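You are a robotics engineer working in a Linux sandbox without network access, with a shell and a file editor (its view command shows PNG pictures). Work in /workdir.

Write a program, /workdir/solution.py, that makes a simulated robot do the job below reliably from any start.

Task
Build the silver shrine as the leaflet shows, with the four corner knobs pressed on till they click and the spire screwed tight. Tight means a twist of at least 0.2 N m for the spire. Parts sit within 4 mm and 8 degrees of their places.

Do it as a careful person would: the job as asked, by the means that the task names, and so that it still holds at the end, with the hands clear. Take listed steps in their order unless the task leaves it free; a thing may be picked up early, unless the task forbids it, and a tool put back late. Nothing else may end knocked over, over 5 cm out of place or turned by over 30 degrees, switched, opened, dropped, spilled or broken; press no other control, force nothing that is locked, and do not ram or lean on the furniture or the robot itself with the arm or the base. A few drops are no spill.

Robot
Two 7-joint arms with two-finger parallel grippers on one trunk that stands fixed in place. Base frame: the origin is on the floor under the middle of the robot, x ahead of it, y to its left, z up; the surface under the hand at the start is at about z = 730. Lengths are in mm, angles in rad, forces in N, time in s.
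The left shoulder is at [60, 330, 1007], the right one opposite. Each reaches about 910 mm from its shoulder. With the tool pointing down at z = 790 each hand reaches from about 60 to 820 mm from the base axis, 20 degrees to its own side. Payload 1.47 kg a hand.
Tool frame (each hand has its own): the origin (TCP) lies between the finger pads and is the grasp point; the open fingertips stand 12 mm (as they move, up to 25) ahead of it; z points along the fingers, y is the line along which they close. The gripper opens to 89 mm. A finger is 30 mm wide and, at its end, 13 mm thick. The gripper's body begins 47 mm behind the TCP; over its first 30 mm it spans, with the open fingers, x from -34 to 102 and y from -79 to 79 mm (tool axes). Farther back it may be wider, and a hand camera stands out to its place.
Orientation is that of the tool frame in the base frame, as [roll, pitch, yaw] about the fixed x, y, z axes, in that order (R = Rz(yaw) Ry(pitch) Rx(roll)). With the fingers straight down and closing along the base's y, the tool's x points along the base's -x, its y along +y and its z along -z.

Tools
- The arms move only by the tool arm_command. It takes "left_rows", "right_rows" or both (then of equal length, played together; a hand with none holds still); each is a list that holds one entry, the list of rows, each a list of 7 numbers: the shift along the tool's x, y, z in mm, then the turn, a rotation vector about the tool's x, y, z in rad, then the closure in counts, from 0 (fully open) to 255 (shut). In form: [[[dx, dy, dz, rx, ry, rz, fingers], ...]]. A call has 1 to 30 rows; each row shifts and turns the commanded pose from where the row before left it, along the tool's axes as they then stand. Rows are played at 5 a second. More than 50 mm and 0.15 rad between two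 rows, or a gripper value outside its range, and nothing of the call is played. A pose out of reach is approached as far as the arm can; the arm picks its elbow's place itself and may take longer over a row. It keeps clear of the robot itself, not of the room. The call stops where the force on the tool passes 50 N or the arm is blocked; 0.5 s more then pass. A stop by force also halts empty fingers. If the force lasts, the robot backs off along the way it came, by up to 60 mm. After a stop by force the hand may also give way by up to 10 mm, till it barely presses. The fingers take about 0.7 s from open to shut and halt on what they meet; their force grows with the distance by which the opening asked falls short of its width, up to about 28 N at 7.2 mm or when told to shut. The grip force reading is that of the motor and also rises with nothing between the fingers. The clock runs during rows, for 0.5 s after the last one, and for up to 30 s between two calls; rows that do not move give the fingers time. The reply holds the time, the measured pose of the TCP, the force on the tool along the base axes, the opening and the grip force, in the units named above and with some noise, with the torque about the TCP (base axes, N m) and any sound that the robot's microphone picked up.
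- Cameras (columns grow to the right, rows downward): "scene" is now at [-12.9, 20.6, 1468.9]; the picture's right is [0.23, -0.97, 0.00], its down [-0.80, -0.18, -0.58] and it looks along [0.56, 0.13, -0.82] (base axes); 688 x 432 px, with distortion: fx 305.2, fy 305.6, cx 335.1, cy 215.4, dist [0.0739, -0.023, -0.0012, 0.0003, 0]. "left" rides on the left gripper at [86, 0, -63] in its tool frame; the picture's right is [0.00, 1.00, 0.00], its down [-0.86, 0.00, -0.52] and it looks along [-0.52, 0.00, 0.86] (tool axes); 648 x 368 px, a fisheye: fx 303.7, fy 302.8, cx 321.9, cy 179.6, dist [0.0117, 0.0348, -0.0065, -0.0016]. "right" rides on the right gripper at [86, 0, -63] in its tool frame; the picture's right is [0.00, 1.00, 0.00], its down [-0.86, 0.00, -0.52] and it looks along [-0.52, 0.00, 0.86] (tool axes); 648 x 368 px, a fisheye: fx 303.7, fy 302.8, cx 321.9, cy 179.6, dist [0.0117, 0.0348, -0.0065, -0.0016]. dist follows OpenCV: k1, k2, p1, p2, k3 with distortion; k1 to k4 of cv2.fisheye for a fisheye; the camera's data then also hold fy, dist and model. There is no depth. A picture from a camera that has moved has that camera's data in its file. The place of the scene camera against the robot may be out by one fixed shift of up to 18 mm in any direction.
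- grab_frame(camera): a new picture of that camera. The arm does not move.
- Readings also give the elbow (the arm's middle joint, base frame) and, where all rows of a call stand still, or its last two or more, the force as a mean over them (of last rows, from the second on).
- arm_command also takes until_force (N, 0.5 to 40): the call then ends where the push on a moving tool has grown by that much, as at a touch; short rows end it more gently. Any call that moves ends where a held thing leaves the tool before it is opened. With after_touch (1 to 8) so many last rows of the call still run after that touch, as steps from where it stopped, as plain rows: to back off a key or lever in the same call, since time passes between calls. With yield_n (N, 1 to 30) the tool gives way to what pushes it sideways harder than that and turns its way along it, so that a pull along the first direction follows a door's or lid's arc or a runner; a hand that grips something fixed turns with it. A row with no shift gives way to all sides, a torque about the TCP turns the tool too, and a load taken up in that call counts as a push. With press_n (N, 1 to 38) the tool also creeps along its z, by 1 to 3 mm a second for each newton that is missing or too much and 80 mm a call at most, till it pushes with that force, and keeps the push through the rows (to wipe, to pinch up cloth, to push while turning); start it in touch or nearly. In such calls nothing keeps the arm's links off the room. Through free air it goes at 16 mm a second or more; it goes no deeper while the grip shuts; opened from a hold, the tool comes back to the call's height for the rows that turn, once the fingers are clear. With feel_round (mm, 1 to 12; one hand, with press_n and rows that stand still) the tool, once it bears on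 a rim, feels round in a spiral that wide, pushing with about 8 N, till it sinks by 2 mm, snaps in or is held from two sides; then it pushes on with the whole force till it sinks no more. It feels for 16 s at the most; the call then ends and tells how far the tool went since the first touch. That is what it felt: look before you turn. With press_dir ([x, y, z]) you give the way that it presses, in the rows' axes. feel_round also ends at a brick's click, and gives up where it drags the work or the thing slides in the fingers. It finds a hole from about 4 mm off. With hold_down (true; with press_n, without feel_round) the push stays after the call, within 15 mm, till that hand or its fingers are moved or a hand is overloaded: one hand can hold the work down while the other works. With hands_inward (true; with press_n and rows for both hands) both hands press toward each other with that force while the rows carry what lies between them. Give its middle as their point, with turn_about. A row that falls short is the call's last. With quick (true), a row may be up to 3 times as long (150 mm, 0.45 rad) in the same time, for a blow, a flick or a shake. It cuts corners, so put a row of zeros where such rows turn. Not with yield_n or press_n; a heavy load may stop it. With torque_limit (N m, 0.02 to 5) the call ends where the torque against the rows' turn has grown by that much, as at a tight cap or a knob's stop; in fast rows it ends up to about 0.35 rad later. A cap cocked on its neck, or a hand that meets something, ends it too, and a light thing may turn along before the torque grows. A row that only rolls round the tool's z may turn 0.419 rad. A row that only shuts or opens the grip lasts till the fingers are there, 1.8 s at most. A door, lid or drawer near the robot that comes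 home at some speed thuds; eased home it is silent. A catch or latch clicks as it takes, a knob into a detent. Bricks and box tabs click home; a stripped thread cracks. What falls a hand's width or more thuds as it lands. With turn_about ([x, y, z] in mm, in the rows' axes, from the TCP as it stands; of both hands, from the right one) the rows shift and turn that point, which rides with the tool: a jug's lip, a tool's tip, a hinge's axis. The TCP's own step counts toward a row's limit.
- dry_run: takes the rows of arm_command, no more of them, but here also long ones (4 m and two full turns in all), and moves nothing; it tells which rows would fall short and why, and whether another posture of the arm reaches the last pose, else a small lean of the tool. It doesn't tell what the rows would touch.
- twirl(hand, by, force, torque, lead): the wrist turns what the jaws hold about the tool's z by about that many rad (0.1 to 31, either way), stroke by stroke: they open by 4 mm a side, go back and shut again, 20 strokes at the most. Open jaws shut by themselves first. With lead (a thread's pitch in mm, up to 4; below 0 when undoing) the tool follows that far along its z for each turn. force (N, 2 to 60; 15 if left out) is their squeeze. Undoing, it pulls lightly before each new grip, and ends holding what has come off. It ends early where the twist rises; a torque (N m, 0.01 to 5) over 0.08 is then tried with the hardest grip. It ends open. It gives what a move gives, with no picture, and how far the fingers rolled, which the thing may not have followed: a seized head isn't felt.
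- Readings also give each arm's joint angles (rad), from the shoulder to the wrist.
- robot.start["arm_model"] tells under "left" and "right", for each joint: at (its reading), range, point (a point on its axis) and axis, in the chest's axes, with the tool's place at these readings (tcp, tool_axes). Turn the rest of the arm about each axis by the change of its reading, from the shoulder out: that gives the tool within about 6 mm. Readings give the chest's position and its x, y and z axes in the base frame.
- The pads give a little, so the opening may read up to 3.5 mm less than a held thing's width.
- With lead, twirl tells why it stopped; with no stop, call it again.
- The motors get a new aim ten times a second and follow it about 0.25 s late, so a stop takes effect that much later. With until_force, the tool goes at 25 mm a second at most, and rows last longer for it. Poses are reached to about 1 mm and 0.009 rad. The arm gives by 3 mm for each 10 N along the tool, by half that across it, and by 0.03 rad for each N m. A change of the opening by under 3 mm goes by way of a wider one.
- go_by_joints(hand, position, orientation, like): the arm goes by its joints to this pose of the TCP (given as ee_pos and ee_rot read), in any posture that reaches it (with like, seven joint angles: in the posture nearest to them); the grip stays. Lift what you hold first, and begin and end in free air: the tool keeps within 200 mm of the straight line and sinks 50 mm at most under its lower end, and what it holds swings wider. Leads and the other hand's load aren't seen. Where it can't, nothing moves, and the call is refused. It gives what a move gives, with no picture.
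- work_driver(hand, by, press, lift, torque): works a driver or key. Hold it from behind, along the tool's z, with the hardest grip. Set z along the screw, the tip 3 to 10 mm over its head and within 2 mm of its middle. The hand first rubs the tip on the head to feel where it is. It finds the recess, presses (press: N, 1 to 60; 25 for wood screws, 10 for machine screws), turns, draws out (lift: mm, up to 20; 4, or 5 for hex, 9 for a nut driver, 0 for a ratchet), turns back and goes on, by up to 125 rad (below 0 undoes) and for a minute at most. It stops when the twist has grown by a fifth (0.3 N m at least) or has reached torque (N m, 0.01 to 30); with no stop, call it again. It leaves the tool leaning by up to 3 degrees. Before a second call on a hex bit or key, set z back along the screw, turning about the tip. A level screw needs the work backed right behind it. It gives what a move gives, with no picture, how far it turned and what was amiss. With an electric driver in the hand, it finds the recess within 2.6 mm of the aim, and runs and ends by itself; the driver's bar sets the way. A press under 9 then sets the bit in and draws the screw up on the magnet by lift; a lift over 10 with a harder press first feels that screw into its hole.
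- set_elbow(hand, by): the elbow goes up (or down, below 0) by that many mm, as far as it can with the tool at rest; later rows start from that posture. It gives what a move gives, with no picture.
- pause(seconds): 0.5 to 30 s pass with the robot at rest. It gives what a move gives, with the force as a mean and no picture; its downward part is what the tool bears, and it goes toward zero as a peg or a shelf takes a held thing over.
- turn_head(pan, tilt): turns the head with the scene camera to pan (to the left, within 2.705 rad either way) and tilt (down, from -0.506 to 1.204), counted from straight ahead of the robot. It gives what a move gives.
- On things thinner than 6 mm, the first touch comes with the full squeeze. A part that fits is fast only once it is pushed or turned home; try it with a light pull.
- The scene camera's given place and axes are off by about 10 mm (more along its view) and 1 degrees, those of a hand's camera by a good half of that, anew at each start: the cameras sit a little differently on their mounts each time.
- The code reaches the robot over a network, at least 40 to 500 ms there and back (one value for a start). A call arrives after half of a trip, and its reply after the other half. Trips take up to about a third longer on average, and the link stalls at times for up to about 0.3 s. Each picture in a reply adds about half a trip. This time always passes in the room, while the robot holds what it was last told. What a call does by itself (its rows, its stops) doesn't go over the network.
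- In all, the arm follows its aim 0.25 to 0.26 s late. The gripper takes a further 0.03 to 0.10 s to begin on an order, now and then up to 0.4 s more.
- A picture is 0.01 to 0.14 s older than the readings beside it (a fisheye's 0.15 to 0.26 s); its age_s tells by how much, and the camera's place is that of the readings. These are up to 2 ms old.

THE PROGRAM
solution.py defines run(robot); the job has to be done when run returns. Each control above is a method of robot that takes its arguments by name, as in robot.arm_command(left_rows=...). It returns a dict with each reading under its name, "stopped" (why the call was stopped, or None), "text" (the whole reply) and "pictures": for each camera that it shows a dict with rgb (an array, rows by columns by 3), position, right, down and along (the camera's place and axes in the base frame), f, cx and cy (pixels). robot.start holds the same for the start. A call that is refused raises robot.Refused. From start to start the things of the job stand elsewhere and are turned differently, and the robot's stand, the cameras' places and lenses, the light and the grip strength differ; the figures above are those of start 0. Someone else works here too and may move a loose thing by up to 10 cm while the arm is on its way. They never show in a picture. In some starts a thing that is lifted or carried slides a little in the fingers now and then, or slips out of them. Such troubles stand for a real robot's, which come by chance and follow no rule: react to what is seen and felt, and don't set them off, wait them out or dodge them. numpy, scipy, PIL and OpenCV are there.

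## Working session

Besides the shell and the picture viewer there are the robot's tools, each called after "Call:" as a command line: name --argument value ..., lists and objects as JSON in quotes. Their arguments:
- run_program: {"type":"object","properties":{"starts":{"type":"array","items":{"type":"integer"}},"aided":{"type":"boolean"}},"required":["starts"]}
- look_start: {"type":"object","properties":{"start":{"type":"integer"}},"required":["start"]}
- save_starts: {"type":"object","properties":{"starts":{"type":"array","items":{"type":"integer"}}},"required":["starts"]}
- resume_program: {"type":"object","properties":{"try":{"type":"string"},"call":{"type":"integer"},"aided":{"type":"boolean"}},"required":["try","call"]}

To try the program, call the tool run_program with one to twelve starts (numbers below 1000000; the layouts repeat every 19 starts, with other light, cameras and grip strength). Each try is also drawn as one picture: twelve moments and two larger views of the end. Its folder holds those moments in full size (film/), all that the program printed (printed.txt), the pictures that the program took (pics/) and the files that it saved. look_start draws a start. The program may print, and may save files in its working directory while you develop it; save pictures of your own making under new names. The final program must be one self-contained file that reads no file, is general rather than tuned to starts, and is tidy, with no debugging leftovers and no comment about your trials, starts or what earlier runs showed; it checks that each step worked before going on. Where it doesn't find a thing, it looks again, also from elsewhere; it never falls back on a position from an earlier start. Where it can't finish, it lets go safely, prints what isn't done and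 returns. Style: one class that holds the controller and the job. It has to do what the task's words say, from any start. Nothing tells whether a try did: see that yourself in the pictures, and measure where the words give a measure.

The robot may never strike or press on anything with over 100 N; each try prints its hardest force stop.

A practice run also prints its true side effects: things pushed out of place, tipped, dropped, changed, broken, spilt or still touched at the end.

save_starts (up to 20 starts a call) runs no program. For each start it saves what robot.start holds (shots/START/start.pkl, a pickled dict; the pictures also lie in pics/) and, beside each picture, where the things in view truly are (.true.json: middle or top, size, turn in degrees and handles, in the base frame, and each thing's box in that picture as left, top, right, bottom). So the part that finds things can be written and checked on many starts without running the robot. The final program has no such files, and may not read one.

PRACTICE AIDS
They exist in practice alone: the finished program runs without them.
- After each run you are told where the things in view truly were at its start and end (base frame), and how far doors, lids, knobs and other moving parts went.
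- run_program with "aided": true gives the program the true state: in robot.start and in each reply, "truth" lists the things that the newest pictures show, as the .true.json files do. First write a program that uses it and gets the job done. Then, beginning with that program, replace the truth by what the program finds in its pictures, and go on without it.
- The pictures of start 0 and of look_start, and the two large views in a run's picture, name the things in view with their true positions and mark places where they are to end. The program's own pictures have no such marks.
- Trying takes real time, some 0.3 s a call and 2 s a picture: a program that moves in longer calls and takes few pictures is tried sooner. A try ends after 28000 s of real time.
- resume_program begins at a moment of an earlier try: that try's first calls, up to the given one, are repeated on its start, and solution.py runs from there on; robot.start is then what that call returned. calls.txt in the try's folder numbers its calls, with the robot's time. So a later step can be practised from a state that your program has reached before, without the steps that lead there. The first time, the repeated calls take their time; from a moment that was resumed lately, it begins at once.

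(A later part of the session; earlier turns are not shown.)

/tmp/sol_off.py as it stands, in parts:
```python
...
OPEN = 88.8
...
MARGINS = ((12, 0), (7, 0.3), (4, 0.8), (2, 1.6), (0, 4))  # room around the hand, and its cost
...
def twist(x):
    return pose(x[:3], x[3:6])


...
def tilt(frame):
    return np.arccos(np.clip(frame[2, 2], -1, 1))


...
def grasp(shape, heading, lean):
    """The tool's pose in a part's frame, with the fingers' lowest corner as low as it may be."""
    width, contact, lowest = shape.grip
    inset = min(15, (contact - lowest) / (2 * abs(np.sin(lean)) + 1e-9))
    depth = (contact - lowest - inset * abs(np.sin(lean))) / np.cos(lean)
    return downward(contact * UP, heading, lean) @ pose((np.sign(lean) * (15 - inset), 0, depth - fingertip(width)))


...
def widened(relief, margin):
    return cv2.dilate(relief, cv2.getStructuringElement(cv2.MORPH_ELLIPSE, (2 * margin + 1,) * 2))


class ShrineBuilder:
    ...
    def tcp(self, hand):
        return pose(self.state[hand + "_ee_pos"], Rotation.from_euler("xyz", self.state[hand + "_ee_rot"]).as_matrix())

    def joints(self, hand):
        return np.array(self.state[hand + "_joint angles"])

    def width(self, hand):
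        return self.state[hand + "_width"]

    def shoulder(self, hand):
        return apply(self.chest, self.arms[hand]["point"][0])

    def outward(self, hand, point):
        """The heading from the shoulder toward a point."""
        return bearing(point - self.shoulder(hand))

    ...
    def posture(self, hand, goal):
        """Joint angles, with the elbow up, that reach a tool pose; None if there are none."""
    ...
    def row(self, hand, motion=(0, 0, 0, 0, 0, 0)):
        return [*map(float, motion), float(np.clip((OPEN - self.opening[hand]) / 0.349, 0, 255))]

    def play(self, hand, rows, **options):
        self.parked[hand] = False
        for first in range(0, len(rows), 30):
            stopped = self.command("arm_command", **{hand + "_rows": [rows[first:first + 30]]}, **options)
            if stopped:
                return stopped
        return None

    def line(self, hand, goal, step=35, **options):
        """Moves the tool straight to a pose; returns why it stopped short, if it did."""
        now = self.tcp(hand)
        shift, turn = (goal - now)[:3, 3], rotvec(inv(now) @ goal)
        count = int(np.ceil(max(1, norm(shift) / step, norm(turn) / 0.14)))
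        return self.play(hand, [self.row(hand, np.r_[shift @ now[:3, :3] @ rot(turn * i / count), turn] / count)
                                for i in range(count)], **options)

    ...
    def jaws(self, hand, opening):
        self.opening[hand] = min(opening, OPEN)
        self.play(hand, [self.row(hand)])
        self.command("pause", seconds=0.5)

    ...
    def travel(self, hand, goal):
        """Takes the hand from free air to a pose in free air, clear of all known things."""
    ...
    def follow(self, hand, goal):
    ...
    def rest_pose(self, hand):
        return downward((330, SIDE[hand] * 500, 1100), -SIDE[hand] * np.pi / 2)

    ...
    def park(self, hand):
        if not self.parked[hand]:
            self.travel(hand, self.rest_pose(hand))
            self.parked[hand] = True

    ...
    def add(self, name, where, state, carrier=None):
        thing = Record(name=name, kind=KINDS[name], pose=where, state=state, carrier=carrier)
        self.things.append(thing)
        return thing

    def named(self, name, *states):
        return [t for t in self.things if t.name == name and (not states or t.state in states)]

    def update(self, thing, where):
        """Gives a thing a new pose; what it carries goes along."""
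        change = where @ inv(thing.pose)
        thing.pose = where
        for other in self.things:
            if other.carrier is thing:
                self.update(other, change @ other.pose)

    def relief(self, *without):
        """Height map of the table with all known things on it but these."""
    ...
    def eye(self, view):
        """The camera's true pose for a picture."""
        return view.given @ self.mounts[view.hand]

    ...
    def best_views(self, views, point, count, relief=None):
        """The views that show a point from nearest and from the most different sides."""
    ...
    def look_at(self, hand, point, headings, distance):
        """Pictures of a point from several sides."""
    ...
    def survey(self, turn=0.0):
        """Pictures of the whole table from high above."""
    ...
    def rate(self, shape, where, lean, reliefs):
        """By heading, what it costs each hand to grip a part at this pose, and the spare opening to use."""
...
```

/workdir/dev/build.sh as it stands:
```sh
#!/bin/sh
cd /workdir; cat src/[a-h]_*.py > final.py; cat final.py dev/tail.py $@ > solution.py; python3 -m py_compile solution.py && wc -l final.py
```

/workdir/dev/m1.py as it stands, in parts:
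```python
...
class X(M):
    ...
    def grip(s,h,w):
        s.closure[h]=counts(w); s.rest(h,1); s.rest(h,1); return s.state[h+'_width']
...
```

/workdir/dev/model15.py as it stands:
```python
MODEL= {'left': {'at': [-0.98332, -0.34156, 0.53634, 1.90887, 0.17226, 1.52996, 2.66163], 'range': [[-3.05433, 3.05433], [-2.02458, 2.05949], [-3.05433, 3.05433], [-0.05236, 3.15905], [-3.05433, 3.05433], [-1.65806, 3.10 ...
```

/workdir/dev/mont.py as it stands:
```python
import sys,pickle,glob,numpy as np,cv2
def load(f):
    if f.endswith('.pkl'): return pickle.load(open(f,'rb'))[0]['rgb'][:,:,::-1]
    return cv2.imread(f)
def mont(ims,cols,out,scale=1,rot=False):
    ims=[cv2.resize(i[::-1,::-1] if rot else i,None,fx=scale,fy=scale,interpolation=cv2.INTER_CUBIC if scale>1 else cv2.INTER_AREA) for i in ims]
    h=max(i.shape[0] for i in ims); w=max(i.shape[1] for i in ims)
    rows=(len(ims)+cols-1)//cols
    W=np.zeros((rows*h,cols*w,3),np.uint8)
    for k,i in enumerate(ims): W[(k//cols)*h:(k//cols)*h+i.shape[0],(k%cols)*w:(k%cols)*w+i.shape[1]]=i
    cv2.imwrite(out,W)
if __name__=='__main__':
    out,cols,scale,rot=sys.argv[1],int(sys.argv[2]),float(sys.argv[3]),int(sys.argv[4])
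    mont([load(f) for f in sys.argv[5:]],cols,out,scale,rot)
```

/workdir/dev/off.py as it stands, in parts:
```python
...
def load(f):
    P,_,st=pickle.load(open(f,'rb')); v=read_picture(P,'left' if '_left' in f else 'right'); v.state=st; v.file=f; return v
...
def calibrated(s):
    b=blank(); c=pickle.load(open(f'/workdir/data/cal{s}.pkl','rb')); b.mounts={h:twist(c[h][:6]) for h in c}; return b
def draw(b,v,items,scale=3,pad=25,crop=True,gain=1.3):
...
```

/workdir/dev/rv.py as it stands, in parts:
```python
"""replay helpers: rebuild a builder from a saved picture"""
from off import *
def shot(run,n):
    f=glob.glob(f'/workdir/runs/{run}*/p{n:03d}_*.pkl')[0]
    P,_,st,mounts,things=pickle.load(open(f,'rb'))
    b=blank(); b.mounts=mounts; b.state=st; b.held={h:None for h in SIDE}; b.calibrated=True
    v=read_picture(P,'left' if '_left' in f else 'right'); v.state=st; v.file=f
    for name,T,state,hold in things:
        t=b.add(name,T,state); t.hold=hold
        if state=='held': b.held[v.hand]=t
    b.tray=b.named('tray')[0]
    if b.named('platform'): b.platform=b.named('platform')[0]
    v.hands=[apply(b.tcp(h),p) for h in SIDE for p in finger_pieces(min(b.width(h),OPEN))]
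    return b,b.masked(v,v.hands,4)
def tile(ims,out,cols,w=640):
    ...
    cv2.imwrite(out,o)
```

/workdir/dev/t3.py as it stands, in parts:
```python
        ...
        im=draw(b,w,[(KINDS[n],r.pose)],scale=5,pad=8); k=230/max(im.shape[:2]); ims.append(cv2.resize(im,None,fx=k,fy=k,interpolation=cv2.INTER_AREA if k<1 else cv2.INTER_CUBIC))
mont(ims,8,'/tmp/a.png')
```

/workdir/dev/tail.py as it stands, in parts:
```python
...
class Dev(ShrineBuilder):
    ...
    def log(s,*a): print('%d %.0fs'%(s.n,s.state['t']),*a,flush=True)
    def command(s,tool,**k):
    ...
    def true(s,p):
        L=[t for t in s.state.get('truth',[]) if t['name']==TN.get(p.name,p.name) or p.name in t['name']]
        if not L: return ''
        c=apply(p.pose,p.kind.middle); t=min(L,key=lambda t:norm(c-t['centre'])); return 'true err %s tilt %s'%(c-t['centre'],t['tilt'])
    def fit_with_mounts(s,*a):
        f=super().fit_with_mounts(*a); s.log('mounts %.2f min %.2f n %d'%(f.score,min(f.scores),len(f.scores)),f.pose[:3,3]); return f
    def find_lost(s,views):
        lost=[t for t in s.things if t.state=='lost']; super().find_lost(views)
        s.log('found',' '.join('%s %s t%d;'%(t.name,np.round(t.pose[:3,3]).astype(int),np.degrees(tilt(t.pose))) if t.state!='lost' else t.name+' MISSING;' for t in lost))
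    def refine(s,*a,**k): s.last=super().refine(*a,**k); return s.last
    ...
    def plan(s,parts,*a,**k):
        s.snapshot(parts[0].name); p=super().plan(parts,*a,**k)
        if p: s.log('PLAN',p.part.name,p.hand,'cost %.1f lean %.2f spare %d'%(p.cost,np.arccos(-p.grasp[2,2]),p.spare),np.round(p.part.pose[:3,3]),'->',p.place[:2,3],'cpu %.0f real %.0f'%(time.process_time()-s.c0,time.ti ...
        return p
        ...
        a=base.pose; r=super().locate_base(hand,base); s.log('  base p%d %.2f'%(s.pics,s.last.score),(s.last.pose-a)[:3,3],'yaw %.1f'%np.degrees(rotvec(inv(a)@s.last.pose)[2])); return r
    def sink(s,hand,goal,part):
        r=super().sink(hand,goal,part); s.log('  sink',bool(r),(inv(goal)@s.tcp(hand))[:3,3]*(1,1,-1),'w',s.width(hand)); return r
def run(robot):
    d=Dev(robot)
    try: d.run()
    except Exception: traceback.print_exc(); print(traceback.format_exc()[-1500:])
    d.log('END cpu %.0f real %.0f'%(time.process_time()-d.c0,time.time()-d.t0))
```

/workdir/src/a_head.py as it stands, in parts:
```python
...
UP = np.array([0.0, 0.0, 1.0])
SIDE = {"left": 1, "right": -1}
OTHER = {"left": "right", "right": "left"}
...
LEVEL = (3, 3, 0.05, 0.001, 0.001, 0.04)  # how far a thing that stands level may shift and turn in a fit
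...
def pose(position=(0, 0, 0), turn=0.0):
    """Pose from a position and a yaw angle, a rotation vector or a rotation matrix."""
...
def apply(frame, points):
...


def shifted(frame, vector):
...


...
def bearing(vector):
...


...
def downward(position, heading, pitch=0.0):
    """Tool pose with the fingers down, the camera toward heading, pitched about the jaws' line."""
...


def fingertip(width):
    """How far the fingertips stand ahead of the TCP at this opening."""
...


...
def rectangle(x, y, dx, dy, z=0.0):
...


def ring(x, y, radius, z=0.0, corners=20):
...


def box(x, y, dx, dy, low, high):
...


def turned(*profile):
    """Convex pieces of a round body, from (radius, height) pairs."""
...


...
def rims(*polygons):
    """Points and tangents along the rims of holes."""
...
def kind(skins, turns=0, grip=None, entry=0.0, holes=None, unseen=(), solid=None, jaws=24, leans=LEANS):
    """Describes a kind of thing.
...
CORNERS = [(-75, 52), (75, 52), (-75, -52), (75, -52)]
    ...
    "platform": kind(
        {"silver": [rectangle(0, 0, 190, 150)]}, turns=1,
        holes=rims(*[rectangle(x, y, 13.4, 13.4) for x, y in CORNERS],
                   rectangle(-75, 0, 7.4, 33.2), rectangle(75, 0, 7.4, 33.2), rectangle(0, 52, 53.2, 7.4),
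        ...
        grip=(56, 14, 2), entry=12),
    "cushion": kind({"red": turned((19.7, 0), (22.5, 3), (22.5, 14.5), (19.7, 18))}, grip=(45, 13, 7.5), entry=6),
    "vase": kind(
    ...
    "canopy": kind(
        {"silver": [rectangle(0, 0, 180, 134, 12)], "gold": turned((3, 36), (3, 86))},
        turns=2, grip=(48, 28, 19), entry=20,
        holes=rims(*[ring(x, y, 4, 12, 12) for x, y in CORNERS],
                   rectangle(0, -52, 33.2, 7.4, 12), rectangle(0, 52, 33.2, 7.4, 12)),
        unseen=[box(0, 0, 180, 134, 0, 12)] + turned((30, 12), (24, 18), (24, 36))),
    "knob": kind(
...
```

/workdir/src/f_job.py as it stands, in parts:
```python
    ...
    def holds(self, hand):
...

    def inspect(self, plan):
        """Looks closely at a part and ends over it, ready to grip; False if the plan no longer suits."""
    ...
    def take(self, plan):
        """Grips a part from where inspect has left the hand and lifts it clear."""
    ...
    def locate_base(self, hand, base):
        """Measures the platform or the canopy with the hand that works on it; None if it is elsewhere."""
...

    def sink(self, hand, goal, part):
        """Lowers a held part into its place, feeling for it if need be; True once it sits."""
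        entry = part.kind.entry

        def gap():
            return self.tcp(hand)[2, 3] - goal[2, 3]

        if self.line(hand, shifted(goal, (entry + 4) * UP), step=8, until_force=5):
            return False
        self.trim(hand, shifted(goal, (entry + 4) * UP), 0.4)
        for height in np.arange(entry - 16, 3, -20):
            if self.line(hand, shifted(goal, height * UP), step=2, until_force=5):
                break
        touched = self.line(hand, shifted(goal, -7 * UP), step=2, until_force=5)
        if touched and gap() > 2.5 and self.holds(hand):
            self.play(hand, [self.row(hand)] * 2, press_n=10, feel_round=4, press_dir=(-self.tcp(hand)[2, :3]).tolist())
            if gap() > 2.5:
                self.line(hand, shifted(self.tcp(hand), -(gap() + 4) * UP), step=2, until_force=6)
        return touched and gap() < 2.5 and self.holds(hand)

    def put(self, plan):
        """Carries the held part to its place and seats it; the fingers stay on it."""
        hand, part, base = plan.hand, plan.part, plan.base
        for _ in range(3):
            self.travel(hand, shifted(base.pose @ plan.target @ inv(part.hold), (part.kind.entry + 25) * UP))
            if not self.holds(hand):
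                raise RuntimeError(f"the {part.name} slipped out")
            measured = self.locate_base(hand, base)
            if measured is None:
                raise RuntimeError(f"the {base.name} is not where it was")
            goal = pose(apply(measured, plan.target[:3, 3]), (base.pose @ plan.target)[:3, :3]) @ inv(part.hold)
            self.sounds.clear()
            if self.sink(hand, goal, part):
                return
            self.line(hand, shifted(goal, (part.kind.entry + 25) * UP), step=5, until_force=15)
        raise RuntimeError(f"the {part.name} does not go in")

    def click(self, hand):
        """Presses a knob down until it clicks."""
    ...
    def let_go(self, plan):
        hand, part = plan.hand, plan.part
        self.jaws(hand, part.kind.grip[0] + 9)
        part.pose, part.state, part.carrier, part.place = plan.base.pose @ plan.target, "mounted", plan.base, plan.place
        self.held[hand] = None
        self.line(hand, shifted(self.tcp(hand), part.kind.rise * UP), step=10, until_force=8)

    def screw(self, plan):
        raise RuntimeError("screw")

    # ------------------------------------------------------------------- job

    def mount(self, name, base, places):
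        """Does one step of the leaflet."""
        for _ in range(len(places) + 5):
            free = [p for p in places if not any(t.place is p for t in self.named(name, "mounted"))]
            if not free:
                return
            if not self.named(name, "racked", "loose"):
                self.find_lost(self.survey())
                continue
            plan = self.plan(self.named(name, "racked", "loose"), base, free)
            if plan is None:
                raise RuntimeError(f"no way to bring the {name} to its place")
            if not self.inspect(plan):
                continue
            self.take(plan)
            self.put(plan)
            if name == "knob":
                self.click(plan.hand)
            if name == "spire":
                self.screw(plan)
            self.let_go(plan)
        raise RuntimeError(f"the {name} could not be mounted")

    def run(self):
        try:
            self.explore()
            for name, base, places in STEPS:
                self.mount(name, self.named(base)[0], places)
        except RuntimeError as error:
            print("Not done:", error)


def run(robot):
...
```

```bash
cd /workdir && grep -h -i "rolled" runs/01[0-5]*/printed.txt | cut -c1-420; grep -n "twirl" dev/e[3-6].py | cut -c1-250
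```

```text
fingers rolled: 12.008
fingers rolled: 12.008
fingers rolled: 12.008
fingers rolled: 2.967
twirl 0.10 [353.  112.2 992.6] [3.14, 0.005, 0.7] F [-0.9, 0.6, -1.2] M [0.01, -0.04, -0.02] w 38.4 0.2 q7 1.28 1037.7 ; fingers rolled: 0.035; strokes: 2; stopped: the twist at the wrist rose to the torque asked for
twirl 0.20 [352.8 111.8 991.6] [3.14, 0.005, 0.566] F [-0.2, -0.2, -0.2] M [-0.01, 0.0, 0.0] w 38.4 0.0 q7 1.15 1050.6 ; fingers rolled: 0.035; strokes: 2; stopped: the twist at the wrist rose to the torque asked for
twirl 0.25 [352.8 112.1 991.5] [3.138, 0.0, 0.67] F [-0.7, -0.6, -0.1] M [-0.01, -0.03, 0.02] w 38.4 0.1 q7 1.25 1066.0 ; fingers rolled: 0.663; strokes: 2; stopped: the twist at the wrist rose to the torque asked for
twirl 0.30 [352.2 110.9 991.2] [-3.138, 0.0, -2.201] F [0.4, 0.4, -0.7] M [0.01, 0.04, 0.02] w 38.8 0.2 q7 -1.54 1076.7 ; fingers rolled: 3.002; strokes: 2
twirl 0.40 [352.6 111.5 990.3] [3.14, 0.003, -2.194] F [0.0, -0.2, -0.4] M [-0.02, 0.02, -0.02] w 38.8 0.0 q7 -1.55 1091.6 ; fingers rolled: 3.002; strokes: 2
dev/e4.py:22:        m.call('twirl',hand=L,by=12,force=20,torque=0.3,lead=1.5); m.say(L,'twirl %.1f'%(m.tcp(L)[2,3]-T[2,3])); print(m.state['text'].split('head pan')[1][:600]); m.pic(L,'twirl')
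```

```bash
cd /workdir && grep -l "rolled" runs/01[0-5]*/printed.txt; f=$(grep -l "fingers rolled: 12" runs/01[0-5]*/printed.txt | head -1); grep -n -B3 -A4 "rolled" $f | cut -c1-260 | head -60; sed -n 1,40p dev/e4.py | cut -c1-220
```

```text
runs/011_start15/printed.txt
runs/015_start15/printed.txt
27-spire in 6.0 l [353.7 111.  996.3] F [-0.2, 0.9, 0.4] M [-0.07, -0.01, 0.02] w 25.3 28.3 t 792.7 stopped in row 9 (left hand): the force on the tool changed by as much {} []
28-twirl 4.7 l [353.6 111.9 995. ] F [-0.1, -0.6, -0.4] M [0.0, 0.0, -0.01] w 38.5 0.1 t 833.6  {} []
29-, tilt: [0.265, 1.038]
30:fingers rolled: 12.008
31-strokes: 5
32-twirl 3.4 l [353.  111.2 993.7] F [0.2, -0.5, -0.3] M [-0.02, -0.01, 0.02] w 38.5 0.0 t 883.5  {} []
33-, tilt: [0.265, 1.038]
34:fingers rolled: 12.008
35-strokes: 6
36-twirl 2.1 l [353.5 111.4 992.4] F [0.9, -0.6, -0.7] M [0.02, 0.0, -0.02] w 38.5 0.1 t 933.7  {} []
37-, tilt: [0.265, 1.038]
38:fingers rolled: 12.008
39-strokes: 6
40-twirl 2.8 l [353.9 110.1 993.1] F [-0.6, 0.4, 3.1] M [-0.03, 0.0, 0.19] w 25.9 27.6 t 941.7 it has come off its thread and is still held {} []
41-, tilt: [0.265, 1.038]
42-heard: pop
43:fingers rolled: 2.967
44-strokes: 2
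45-stopped: it has come off its thread and is still held
def run(robot):
    m=Y(robot)
    T0=pose((342,111,781),np.radians(-90))@pose((0,11,0))
    P={'left':T0@pose((-1.13,.21,-.57),.0061),'right':T0@pose((-.16,.04,-1.44),.0063)}
    at=lambda h,x,y,z=0:(P[h]@[x,y,z,1])[:3]
    H=np.pi/2; e=0.0062; L,R='left','right'
    def knob(p,a,x,y,b,show=False):
        g=m.take(R,(*p,745),a,18,2,'knob',30)
        if show: m.show(R,'knob',10,(0,))
        T=m.put(R,at(R,x,y,116),b,g,12,'knob',3,False)
        for f in (3,5,8,12,16):
            m.line(R,up(m.tcp(R),-10),step=1,until_force=f); m.say(R,'press %d %.1f'%(f,m.tcp(R)[2,3]-T[2,3])); print(m.state['text'].split('head pan')[1][:300])
        m.pic(R,'knob-pressed')
        m.line(R,up(m.tcp(R),4),step=1,until_force=3); m.say(R,'pull %.1f'%(m.tcp(R)[2,3]-T[2,3]))
        m.free(R,18)
    knob((300,-78),np.pi-0.1,75,-52,-H,True)
    m.park(R)
    g=m.take(R,(415,-183,765),-H,4,13,'gable'); m.put(R,at(R,0,-55,116),-H+e,g,12,'gable'); m.park(R)
    g=m.take(L,(462,422,745),0,56,4,'dome'); m.put(L,at(L,0,0,141),0,g,52,'dome')
    g=m.take(L,(530,421,745),0,26,2,'spire'); T=m.put(L,at(L,0,0,183),0.,g,14,'spire',4,False)
    for i in range(4):
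        m.call('twirl',hand=L,by=12,force=20,torque=0.3,lead=1.5); m.say(L,'twirl %.1f'%(m.tcp(L)[2,3]-T[2,3])); print(m.state['text'].split('head pan')[1][:600]); m.pic(L,'twirl')
        if 'twist' in m.state['text'] or m.state['stopped']: break
    m.closure[L]=counts(40); m.free(L,30); m.park(L)
```

```bash
cd /workdir && python3 - <<'E'
p='src/a_head.py'; s=open(p).read()
s=s.replace('''        {"silver": [rectangle(0, 0, 190, 150)]}, turns=1,
        holes=rims(*[''','''        {"silver": [box(0, 0, 190, 150, -24, 0)]}, turns=1,
        holes=rims(rectangle(0, 0, 190, 150), *[''')
s=s.replace('''{"silver": [rectangle(0, 0, 180, 134, 12)], "gold"''','''{"silver": [box(0, 0, 180, 134, 0, 12)], "gold"''')
s=s.replace('''holes=rims(*[ring(x, y, 4, 12, 12) for x, y in CORNERS],''','''holes=rims(rectangle(0, 0, 180, 134, 12), *[ring(x, y, 4, 12, 12) for x, y in CORNERS],''')
s=s.replace('''unseen=[box(0, 0, 180, 134, 0, 12)] + turned((30, 12), (24, 18), (24, 36))),''','''unseen=turned((30, 12), (24, 18), (24, 36))),''')
s=s.replace("grip=(45, 13, 7.5), entry=6","grip=(45, 13.5, 8.5), entry=6")
open(p,'w').write(s)
p='src/f_job.py'; s=open(p).read()
s=s.replace('''    def screw(self, plan):
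        raise RuntimeError("screw")
''','''    def brace(self, hand, canopy):
        """Bears down on the canopy with two fingertips, so that a twist cannot wring it off its pillars."""
        side = np.sign(apply(inv(canopy.pose), self.shoulder(hand))[0])
        self.jaws(hand, 40)
        for lean in (0.95, 0.8, 1.1):
            tool = (downward(apply(canopy.pose, (side * 64, 0, 12)), bearing(side * canopy.pose[:, 0]), -lean)
                    @ pose((-15, 0, -fingertip(40))))
            near = shifted(tool, 8 * UP)
            far = near @ pose((0, 0, -110))
            if self.posture(hand, near) is not None and self.follow(hand, far):
                break
        else:
            raise RuntimeError("the canopy cannot be held")
        if self.line(hand, near, step=15, until_force=6) or not self.line(hand, shifted(tool, -8 * UP), 2, until_force=4):
            raise RuntimeError("the canopy was not met where it had been seen")
        self.play(hand, [self.row(hand)] * 8, press_n=18, hold_down=True, press_dir=(-self.tcp(hand)[2, :3]).tolist())
        return near, far

    def screw(self, plan):
        """Screws the spire tight while the other hand holds the canopy."""
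        hand, helper = plan.hand, OTHER[plan.hand]
        way_back = self.brace(helper, plan.base)
        tight = False
        for by in (30, 15, 3, 3):
            self.command("twirl", hand=hand, by=by, lead=1, force=28, torque=0.25)
            tight = "torque asked for" in self.state["text"]
            if tight:
                break
        self.opening[hand] = self.width(hand)
        for frame in way_back:
            self.line(helper, frame, step=10)
        if not tight:
            raise RuntimeError("the spire is not tight")
''')
s=s.replace('''        if touched and gap() > 2.5 and self.holds(hand):
            self.play(hand, [self.row(hand)] * 2, press_n=10, feel_round=4, press_dir=(-self.tcp(hand)[2, :3]).tolist())
            if gap() > 2.5:
                self.line(hand, shifted(self.tcp(hand), -(gap() + 4) * UP), step=2, until_force=6)
        return touched and gap() < 2.5 and self.holds(hand)
''','''        if feel and touched and gap() > 3 and self.holds(hand):
            self.play(hand, [self.row(hand)] * 2, press_n=10, feel_round=4, press_dir=(-self.tcp(hand)[2, :3]).tolist())
            if gap() > 3:
                self.line(hand, shifted(self.tcp(hand), -(gap() + 4) * UP), step=2, until_force=6)
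        return touched and gap() < 3 and self.holds(hand)
''').replace("def sink(self, hand, goal, part):","def sink(self, hand, goal, part, feel):")
s=s.replace('''        for _ in range(3):
            self.travel(hand, shifted(base.pose''','''        for attempt in range(3):
            self.travel(hand, shifted(base.pose''').replace("if self.sink(hand, goal, part):","if self.sink(hand, goal, part, attempt > 0):")
s=s.replace("measured = self.locate_base(hand, base)\n","measured = base.pose if part.name == \"canopy\" else self.locate_base(hand, base)\n")
s=s.replace('''        self.jaws(hand, part.kind.grip[0] + 9)
''','''        self.jaws(hand, max(self.opening[hand], part.kind.grip[0] + 9))
''')
a=s.index('    def mount(self'); b=s.index('    def run(self)')
s=s[:a]+'''    def mount_one(self, name, base, places):
        if not self.named(name, "racked", "loose"):
            self.find_lost(self.survey())
            return
        plan = self.plan(self.named(name, "racked", "loose"), base, places)
        if plan is None:
            raise RuntimeError(f"no way to bring the {name} to its place")
        if name == "canopy":
            middle = base.pose[:3, 3]
            views = self.look_at(plan.hand, middle, self.outward(plan.hand, middle) + np.array([-1.5, 1.5]), 260)
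            self.update(base, self.refine(base.kind, base.pose, views, LEVEL, relief=self.relief(base)).pose)
        if not self.inspect(plan):
            return
        self.take(plan)
        self.put(plan)
        if name == "knob":
            self.click(plan.hand)
        if name == "spire":
            self.screw(plan)
        self.let_go(plan)

    def mount(self, name, base, places):
        """Does one step of the leaflet."""
        for _ in range(len(places) + 4):
            free = [p for p in places if not any(t.place is p for t in self.named(name, "mounted"))]
            if not free:
                return
            try:
                self.mount_one(name, base, free)
            except RuntimeError as error:
                print("Trouble:", error)
                for hand, part in self.held.items():
                    if part and self.holds(hand):
                        raise
                    if part:
                        part.state, self.held[hand] = "lost", None
                        self.jaws(hand, 40)
        raise RuntimeError(f"the {name} could not be mounted")

'''+s[b:]
s=s.replace('''                self.mount(name, self.named(base)[0], places)
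''','''                self.mount(name, self.named(base)[0], places)
            for hand in SIDE:
                self.park(hand)
''')
open(p,'w').write(s)

p='dev/tail.py'; s=open(p).read()
s=s.replace('''    def sink(s,hand,goal,part):
        r=super().sink(hand,goal,part);''','''    def mount(s,name,*a):
        try: super().mount(name,*a)
        except RuntimeError as e:
            if name in('pillar','canopy') or any(s.held.values()): raise
            s.log('SKIP',e)
    def sink(s,hand,goal,part,feel):
        part.pose=s.tcp(hand)@part.hold; s.log('  held',s.true(part),'w',s.width(hand))
        r=super().sink(hand,goal,part,feel);''')
s=s.replace("'true err %s tilt %s'%(c-t['centre'],t['tilt'])","'true err %s tilt %s'%(c-t['centre'],t['tilt']) if norm(c-t['centre'])<25 else 'true? %s'%[(t['centre'],t['tilt']) for t in L]")
open(p,'w').write(s)
E
sh dev/build.sh; cat dev/t4.py | cut -c1-200 | head -30
```

```text
1200 final.py
from off import *
from model15 import MODEL
class Rb: 
    Refused=ValueError
    start={'arm_model':MODEL,'chest position':[0,0,1007.1],'chest axes':np.eye(3).tolist()}
for s in map(int,sys.argv[1:]):
    t0=time.time(); b0,S,V,tr,tray,Tp,Tt=setup(s); b=ShrineBuilder(Rb); b.things,b.mounts,b.tray,b.calibrated=b0.things,b0.mounts,tray,True
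    b.named('leaflet')[0].pose=b.locate_leaflet(S)
    for name,count in LOOSE.items():
        for _ in range(count): b.add(name,np.eye(4),'lost')
    b.find_lost(V); pickle.dump([(t.name,t.pose,t.state) for t in b.things],open(f'/workdir/data/world{s}.pkl','wb'))
    print(s,'%.0fs'%(time.time()-t0),' '.join('%s %s t%d;'%(t.name[:3],str(np.round(t.pose[:3,3]).astype(int).tolist()).replace(' ',''),np.degrees(tilt(t.pose))) if t.state!='lost' else t.name+' MISSI
```

```bash
cd /workdir/dev && cat > kin.py <<'E'
"""kinematic dry run of the whole job on a saved layout"""
from off import *
from model15 import MODEL
class Rb:
    Refused=ValueError
    start={'arm_model':MODEL,'chest position':[0,0,1007.1],'chest axes':np.eye(3).tolist()}
class Kin(ShrineBuilder):
    def __init__(s,world):
        super().__init__(Rb); s.calibrated=True; s.out=[]; s.calls=0
        for n,T,st in world: s.add(n,T,st)
        s.tray=s.named('tray')[0]; s.platform=s.named('platform')[0]
        for h in SIDE: s.set(h,s.rest_pose(h)); s.state[h+'_width']=OPEN
    def set(s,h,T,q=None):
        s.state[h+'_ee_pos']=T[:3,3]; s.state[h+'_ee_rot']=Rotation.from_matrix(T[:3,:3]).as_euler('xyz')
        q=s.posture(h,T) if q is None else q
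        if q is None: s.out.append('NOIK %s %s'%(h,np.round(T[:3,3])))
        else: s.state[h+'_joint angles']=q
    def command(s,tool,**k):
        s.calls+=1; s.state['text']='torque asked for'
        if tool=='go_by_joints': s.set(k['hand'],pose(k['position'],Rotation.from_euler('xyz',k['orientation']).as_matrix()),np.array(k['like']))
        if tool=='arm_command':
            for h in SIDE:
                if h+'_rows' in k:
                    T=s.tcp(h)
                    for r in k[h+'_rows'][0]: T=T@twist(np.array(r[:6]))
                    s.set(h,T); s.state[h+'_width']=max(s.opening[h],s.w)
            if k.get('until_force')==4: return 'touch'
    w=0
    def photograph(s,hand): return None
    def refine(s,shape,guess,*a,**k): return Record(pose=guess,score=1,scores=[1])
    def settle(s,shape,guess,*a,**k): return Record(pose=guess,score=1,scores=[1])
    def locate_base(s,h,b): return b.pose
    def sink(s,hand,goal,*a): s.line(hand,goal); return True
    def click(s,h): pass
    def plan(s,*a,**k):
        p=super().plan(*a,**k)
        if p: s.w=p.part.kind.grip[0]; s.out.append('%s%s%.1f%s'%(p.part.name[:3],p.hand[0].upper(),p.cost,'' if p.grasp[2,2]<-.999 else '/%.2f'%np.arccos(-p.grasp[2,2])))
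        return p
    def find_lost(s,v): raise RuntimeError('lost')
    def brace(s,h,c):
        s.w=0; r=super().brace(h,c); s.out.append('brace %s'%np.round(s.joints(h),1)); return r
    def mount(s,name,*a):
        try: super().mount(name,*a)
        except RuntimeError as e:
            s.out.append('FAIL %s'%e); s.held={h:None for h in SIDE}
if __name__=='__main__':
  for n in map(int,sys.argv[1:]):
    t0=time.time(); b=Kin(pickle.load(open(f'/workdir/data/world{n}.pkl','rb')))
    b.explore=lambda:None; b.run(); print(n,'%.0fs'%(time.time()-t0),' '.join(b.out),flush=True)
E
export OMP_NUM_THREADS=1 OPENBLAS_NUM_THREADS=1; (python3 kin.py 0 1 2 3 4 5 6 7 8 > /tmp/k1.txt 2>&1 &) ; sleep 2; python3 kin.py 9 10 11 12 13 14 16 17 18 > /tmp/k2.txt 2>&1; sleep 15; cat /tmp/k1.txt /tmp/k2.txt | uniq | cut -c1-600
```

```text
Still running in the background as job /tmp/bash_jobs.1000/9d4061901cd7 (pid 4069).
```

```bash
cat /tmp/k1.txt /tmp/k2.txt | uniq | cut -c1-500; ps aux | grep kin.py | head
```

```text
Trouble: no way to bring the knob to its place
Trouble: no way to bring the spire to its place
0 156s arcL0.5 seaL1.2 cusL0.6 vasL0.0 vasL0.2 raiR0.4 raiR0.6 pilL0.3 pilL0.3 pilR0.4 pilR0.2 canL0.3 knoL0.8 knoL2.5/0.20 knoL5.4/0.40 FAIL the knob could not be mounted gabR1.8 gabL2.0 domL3.0/0.20 FAIL the spire could not be mounted
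Trouble: no way to bring the knob to its place
Trouble: no way to bring the spire to its place
1 148s arcL0.7 seaL2.5/0.20 cusL0.4 vasL0.2 vasL0.3 raiR0.6 raiR0.6 pilL0.2 pilL0.1 pilR0.3 pilR0.2 canL0.4 knoL0.9 knoR1.2 knoR1.2 FAIL the knob could not be mounted gabR1.7 gabR1.7 domL0.8 FAIL the spire could not be mounted
2 87s arcR0.2 seaR2.1/0.20 cusL0.4 vasR0.1 vasR0.1 raiR0.6 raiR0.8 pilL0.2 pilR0.1 pilR0.3 pilR0.1 canL0.5 knoL0.8 knoR0.8 knoR1.2 knoL2.2 gabR1.6 gabR1.7 domL0.8 spiL0.5 NOIK right [245. -86. 996.] NOIK right [293. -11. 916.] NOIK right [293. -11. 916.] brace [ 2.1 -0.6 -0.9  3.   0.9 -0.8  2.2] NOIK right [245. -86. 996.]
3 94s arcR0.4 seaL0.8 cusL0.7 vasL0.0 vasR0.9 raiR0.7 raiR0.8 pilL0.3 pilR0.4 pilR0.4 pilR0.2 canR0.5 knoL1.2 knoR1.6 knoR2.6 knoR4.0/0.40 gabR1.9 gabR1.9 domL0.9 spiR0.4 brace [ 0.3 -0.3 -0.   2.7  1.3  0.9  0.9]
Trouble: no way to bring the knob to its place
9 151s arcR0.3 seaL1.2 cusL0.7 vasL0.1 vasR0.9 raiR0.6 raiR0.7 pilL0.2 pilR0.2 pilR0.4 pilR0.2 canL0.6 knoL0.8 knoL0.9 knoL1.2 FAIL the knob could not be mounted gabL1.7 gabL1.7 domL7.5/0.40 spiL2.7 brace [ 0.5 -0.  -0.   2.4  1.5  0.8  0.9]
Trouble: no way to bring the knob to its place
10 150s arcR0.4 seaL1.4 cusL2.0/0.20 vasR0.0 vasL0.0 raiR0.3 raiL0.9 pilL0.2 pilL0.2 pilR0.3 pilR0.1 canL0.5 knoL0.9 knoL6.9/0.20 knoL1.7 FAIL the knob could not be mounted gabR1.8 gabL2.0 domL1.0 spiL1.9 brace [ 1.4  0.1 -0.   2.2 -1.1  1.1 -0.9]
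11 82s arcR0.3 seaL2.8/0.20 cusL0.3 vasR0.1 vasL0.2 raiR0.7 raiR0.9 pilR0.3 pilR0.2 pilR0.4 pilR0.1 canL0.4 knoR0.9 knoL1.3 knoR1.2 knoR1.6 gabR1.8 gabL2.1 domL1.1 spiL0.3 brace [ 0.6 -0.3 -0.   2.7  1.8  0.5  0.9]
12 78s arcR0.4 seaL0.8 cusR0.4 vasL0.1 vasR0.9 raiR0.8 raiL1.0 pilR0.4 pilR0.4 pilR0.4 pilR0.1 canR0.5 knoR0.8 knoR1.2 knoR1.2 knoR2.6/0.20 gabR1.9 gabR1.9 domL0.8 spiL0.4 brace [ 0.2  0.  -0.   2.4  1.3  1.   0.9]
agent     4097  0.0  0.0   4320  2660 ?        S    13:56   0:00 grep kin.py
```

```bash
pkill -f kin.py; cat /tmp/k1.txt /tmp/k2.txt | grep -v Trouble | tail -n +1 | grep -E "^(4|5|13|14) " | cut -c1-400; cd /workdir/dev; cat > r2.py <<'E'
from kin import *
ims=[]
for n in map(int,sys.argv[1:]):
    b=Kin(pickle.load(open(f'/workdir/data/world{n}.pkl','rb')))
    b.things=[t for t in b.things if t.name in('tray','leaflet','platform','knob','gable','dome','spire') and t.state!='lost']
    for t in b.named('knob')+b.named('spire')+b.named('dome'):
        R=b.relief(t); RR=[widened(R,m) for m,_ in MARGINS]; o=''
        for lean in (0,.2,-.2,.4,-.4,.65,-.65):
            c,_=b.rate(t.kind,t.pose,lean,RR); o+=' %.1f'%c.min()
            if c.min()<2: break
        if len(o)>4: print(n,t.name,np.round(t.pose[:3,3]),'tray',np.round((inv(b.tray.pose)@t.pose)[:3,3]),'t%.0f'%np.degrees(tilt(t.pose)),o,flush=True)
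E
export OMP_NUM_THREADS=1 OPENBLAS_NUM_THREADS=1; (python3 r2.py 0 1 2 3 4 5 6 7 8 > /tmp/k1.txt 2>&1 &) ; sleep 2; python3 r2.py 9 10 11 12 13 14 16 17 18 > /tmp/k2.txt 2>&1; sleep 8; cat /tmp/k1.txt /tmp/k2.txt
```

```text
4 102s arcL0.6 seaL0.5 cusL0.4 vasL0.0 vasR0.0 raiR0.4 raiR0.5 pilL0.3 pilR0.3 pilR0.4 pilR0.2 canL0.5 knoL0.8 knoR1.3 knoR2.5 knoL4.0/0.40 gabR1.9 gabR1.9 domL0.8 spiL0.4 brace [ 0.7 -0.3 -0.   2.7  1.7  0.6  0.9]
0 knob [646. -98. 745.] tray [245. 148.   1.] t0  inf inf inf inf inf inf inf
0 knob [611.  27. 745.] tray [119. 115.   0.] t0  inf inf inf 1.9
0 spire [616. 440. 733.] tray [-293.  125.  -12.] t16  inf inf inf inf inf inf inf
0 dome [637. 512. 742.] tray [-365.  148.   -3.] t16  inf inf 1.2
1 knob [ 305. -243.  726.] tray [ 397. -198.  -20.] t7  inf inf inf inf inf inf inf
1 spire [553. 543. 730.] tray [-390.   49.  -15.] t0  inf inf inf inf inf inf inf
5 knob [ 313. -457.  723.] tray [ 399. -187.  -21.] t5  inf inf inf inf inf inf inf
7 knob [ 691. -443.  723.] tray [396. 137. -21.] t5  inf inf inf inf inf inf inf
7 knob [ 370. -374.  737.] tray [ 327. -183.   -7.] t9  inf inf inf inf inf inf inf
7 spire [729. -33. 745.] tray [-13. 176.   0.] t0  inf 1.5
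8 knob [ 521. -104.  745.] tray [156. -31.   0.] t0  4.1 4.2 4.4 1.9
8 spire [684. 438. 730.] tray [-386.  130.  -15.] t0  4.3 inf 4.3 inf inf inf inf
9 knob [ 294. -245.  740.] tray [ 337. -160.   -6.] t8  inf inf inf inf inf inf inf
9 spire [627. 131. 746.] tray [-37. 175.   0.] t0  2.4 0.9
9 dome [586. 468. 742.] tray [-374.  137.   -2.] t34  inf inf inf inf 4.4 inf inf
10 knob [ 366. -292.  730.] tray [394. -86. -16.] t0  inf 4.7 4.9 4.9 4.8 5.6 4.7
10 knob [ 507. -202.  743.] tray [304.  55.  -3.] t3  inf inf inf inf inf inf inf
10 knob [ 403. -288.  730.] tray [390. -49. -16.] t0  inf inf inf inf inf inf inf
13 knob [ 283. -309.  737.] tray [ 361. -119.   -9.] t6  inf inf inf inf inf inf inf
14 knob [561. 195. 745.] tray [-94.  59.   0.] t0  inf inf inf inf inf inf inf
14 dome [536. 482. 738.] tray [-380.   34.   -7.] t25  inf inf inf inf inf inf inf
18 knob [ 436. -340.  739.] tray [ 341. -115.   -6.] t8  inf inf inf inf inf inf inf
18 spire [751. 267. 730.] tray [-266.  200.  -15.] t0  inf inf inf 2.2 4.2 5.7 inf
```

```bash
cd /workdir/dev; cat > r3.py <<'E'
from rv import *
ims=[]
L={0:[(646,-98),(616,440)],1:[(305,-243),(553,543)],5:[(313,-457)],7:[(691,-443),(370,-374)],9:[(294,-245)],10:[(507,-202),(403,-288)],13:[(283,-309)],14:[(561,195),(536,482)],18:[(436,-340),(751,267)]}
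for s,P in L.items():
    b=calibrated(s); V=views(s,'survey')+views(s,'cal'); W=pickle.load(open(f'/workdir/data/world{s}.pkl','rb'))
    for n,T,st in W: b.add(n,T,st)
    for p in P:
        t=min(b.things,key=lambda t:norm(t.pose[:2,3]-p)); c=apply(t.pose,t.kind.middle)
        for v in b.best_views(V,c,2,b.relief(t)):
            im=draw(b,v,[(t.kind,t.pose)],scale=5,pad=28); cv2.putText(im,'%d %s'%(s,t.name),(4,22),0,.8,(255,255,255),2); ims.append(cv2.resize(im,(250,250)))
o=np.zeros((1000,2000,3),np.uint8)
for k,i in enumerate(ims): o[k//8*250:k//8*250+250,k%8*250:k%8*250+250]=i
cv2.imwrite('/tmp/a.png',o)
E
python3 r3.py
```

```text
(no output)
```

View /tmp/a.png

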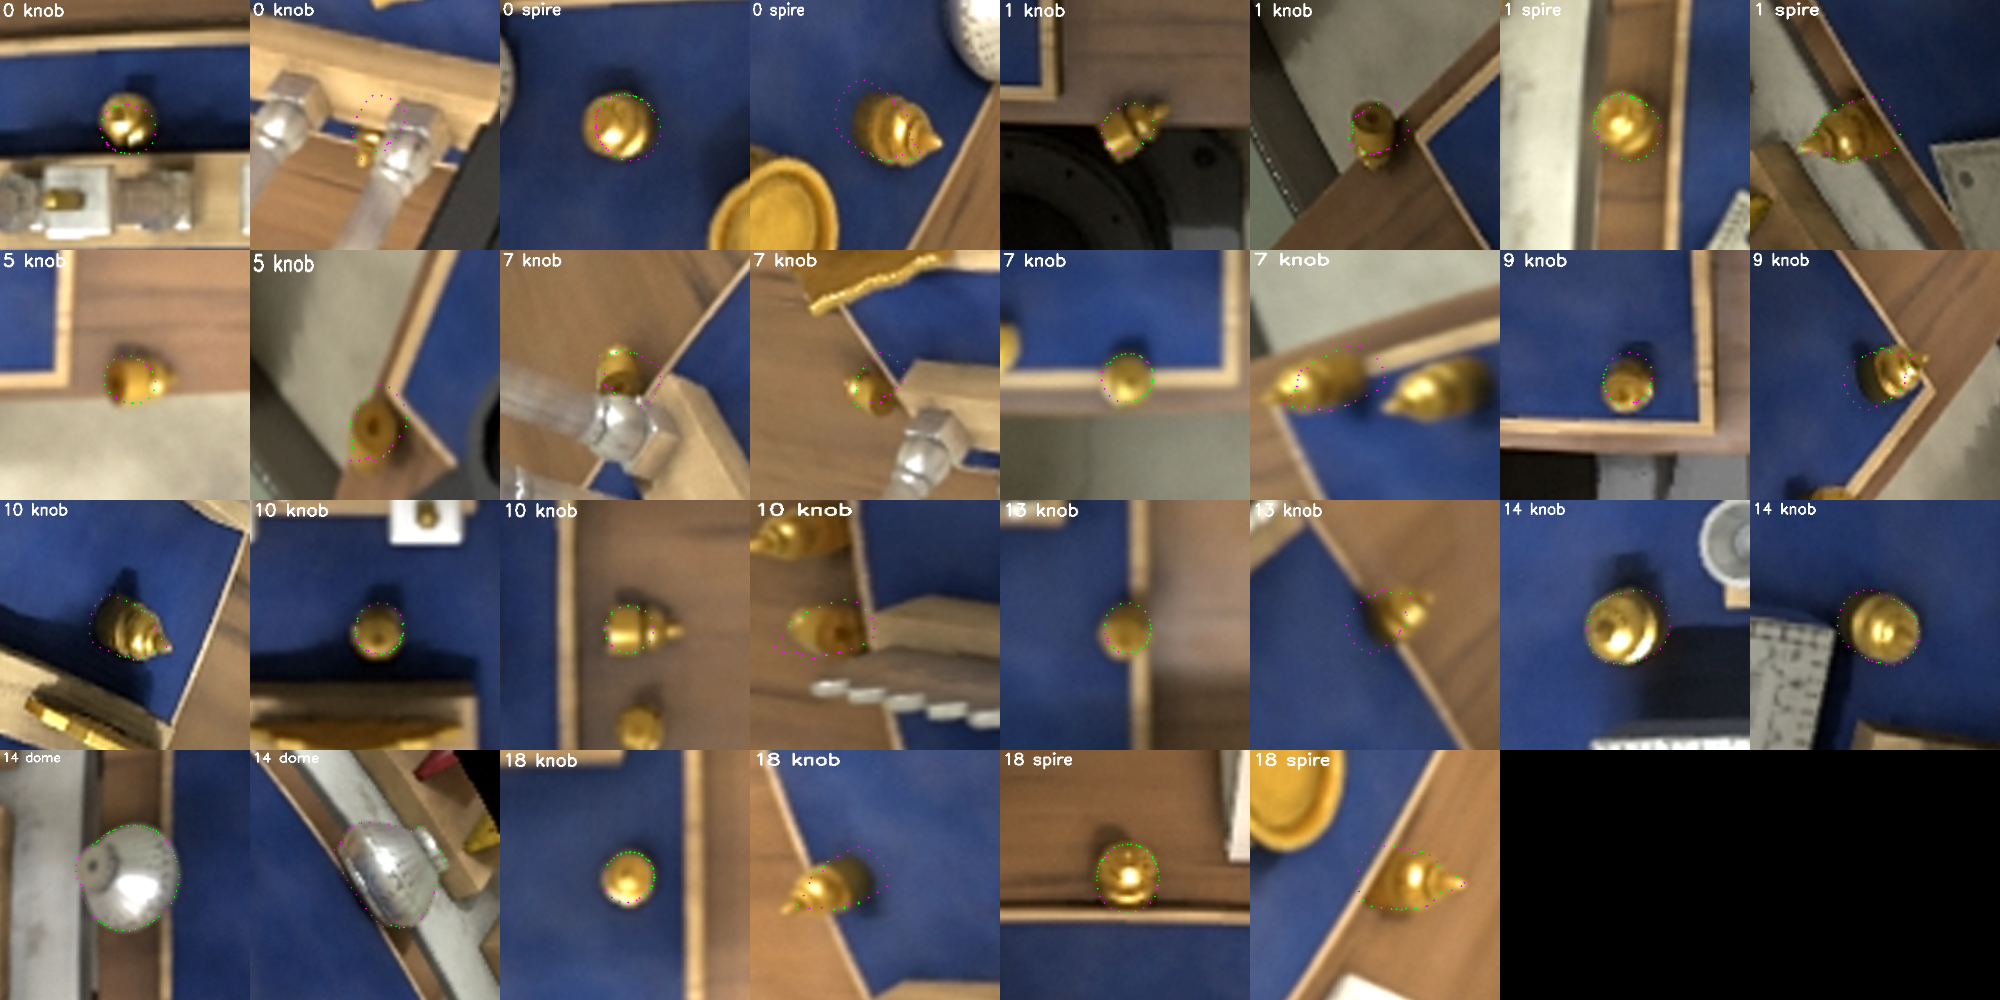

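```bash
cd /workdir && python3 - <<'E'
p='dev/tail.py'; s=open(p).read()
s=s.replace("        if p: s.log('PLAN'","        if not p: raise LookupError('no way for '+parts[0].name)\n        if p: s.log('PLAN'")
s=s.replace("except RuntimeError as e:\n            if name in","except (RuntimeError,LookupError) as e:\n            if name in")
s=s.replace("    def find_lost(s,views):\n","    def find_lost(s,views):\n        s.surveys=getattr(s,'surveys',0)+1\n")
s=s.replace("    def refine(s,","    def survey(s,*a):\n        if s.calibrated and getattr(s,'_sv',None)==sum(t.state=='mounted' for t in s.things): raise LookupError('again')\n        if s.calibrated: s._sv=sum(t.state=='mounted' for t in s.things)\n        return super().survey(*a)\n    def refine(s,",1)
s=s.replace("""    d.log('END cpu""","""    print('\\n'*1+'.\\n'*30)\n    d.log('END cpu""")
open(p,'w').write(s)
E
sh dev/build.sh
```

```text
1200 final.py
```

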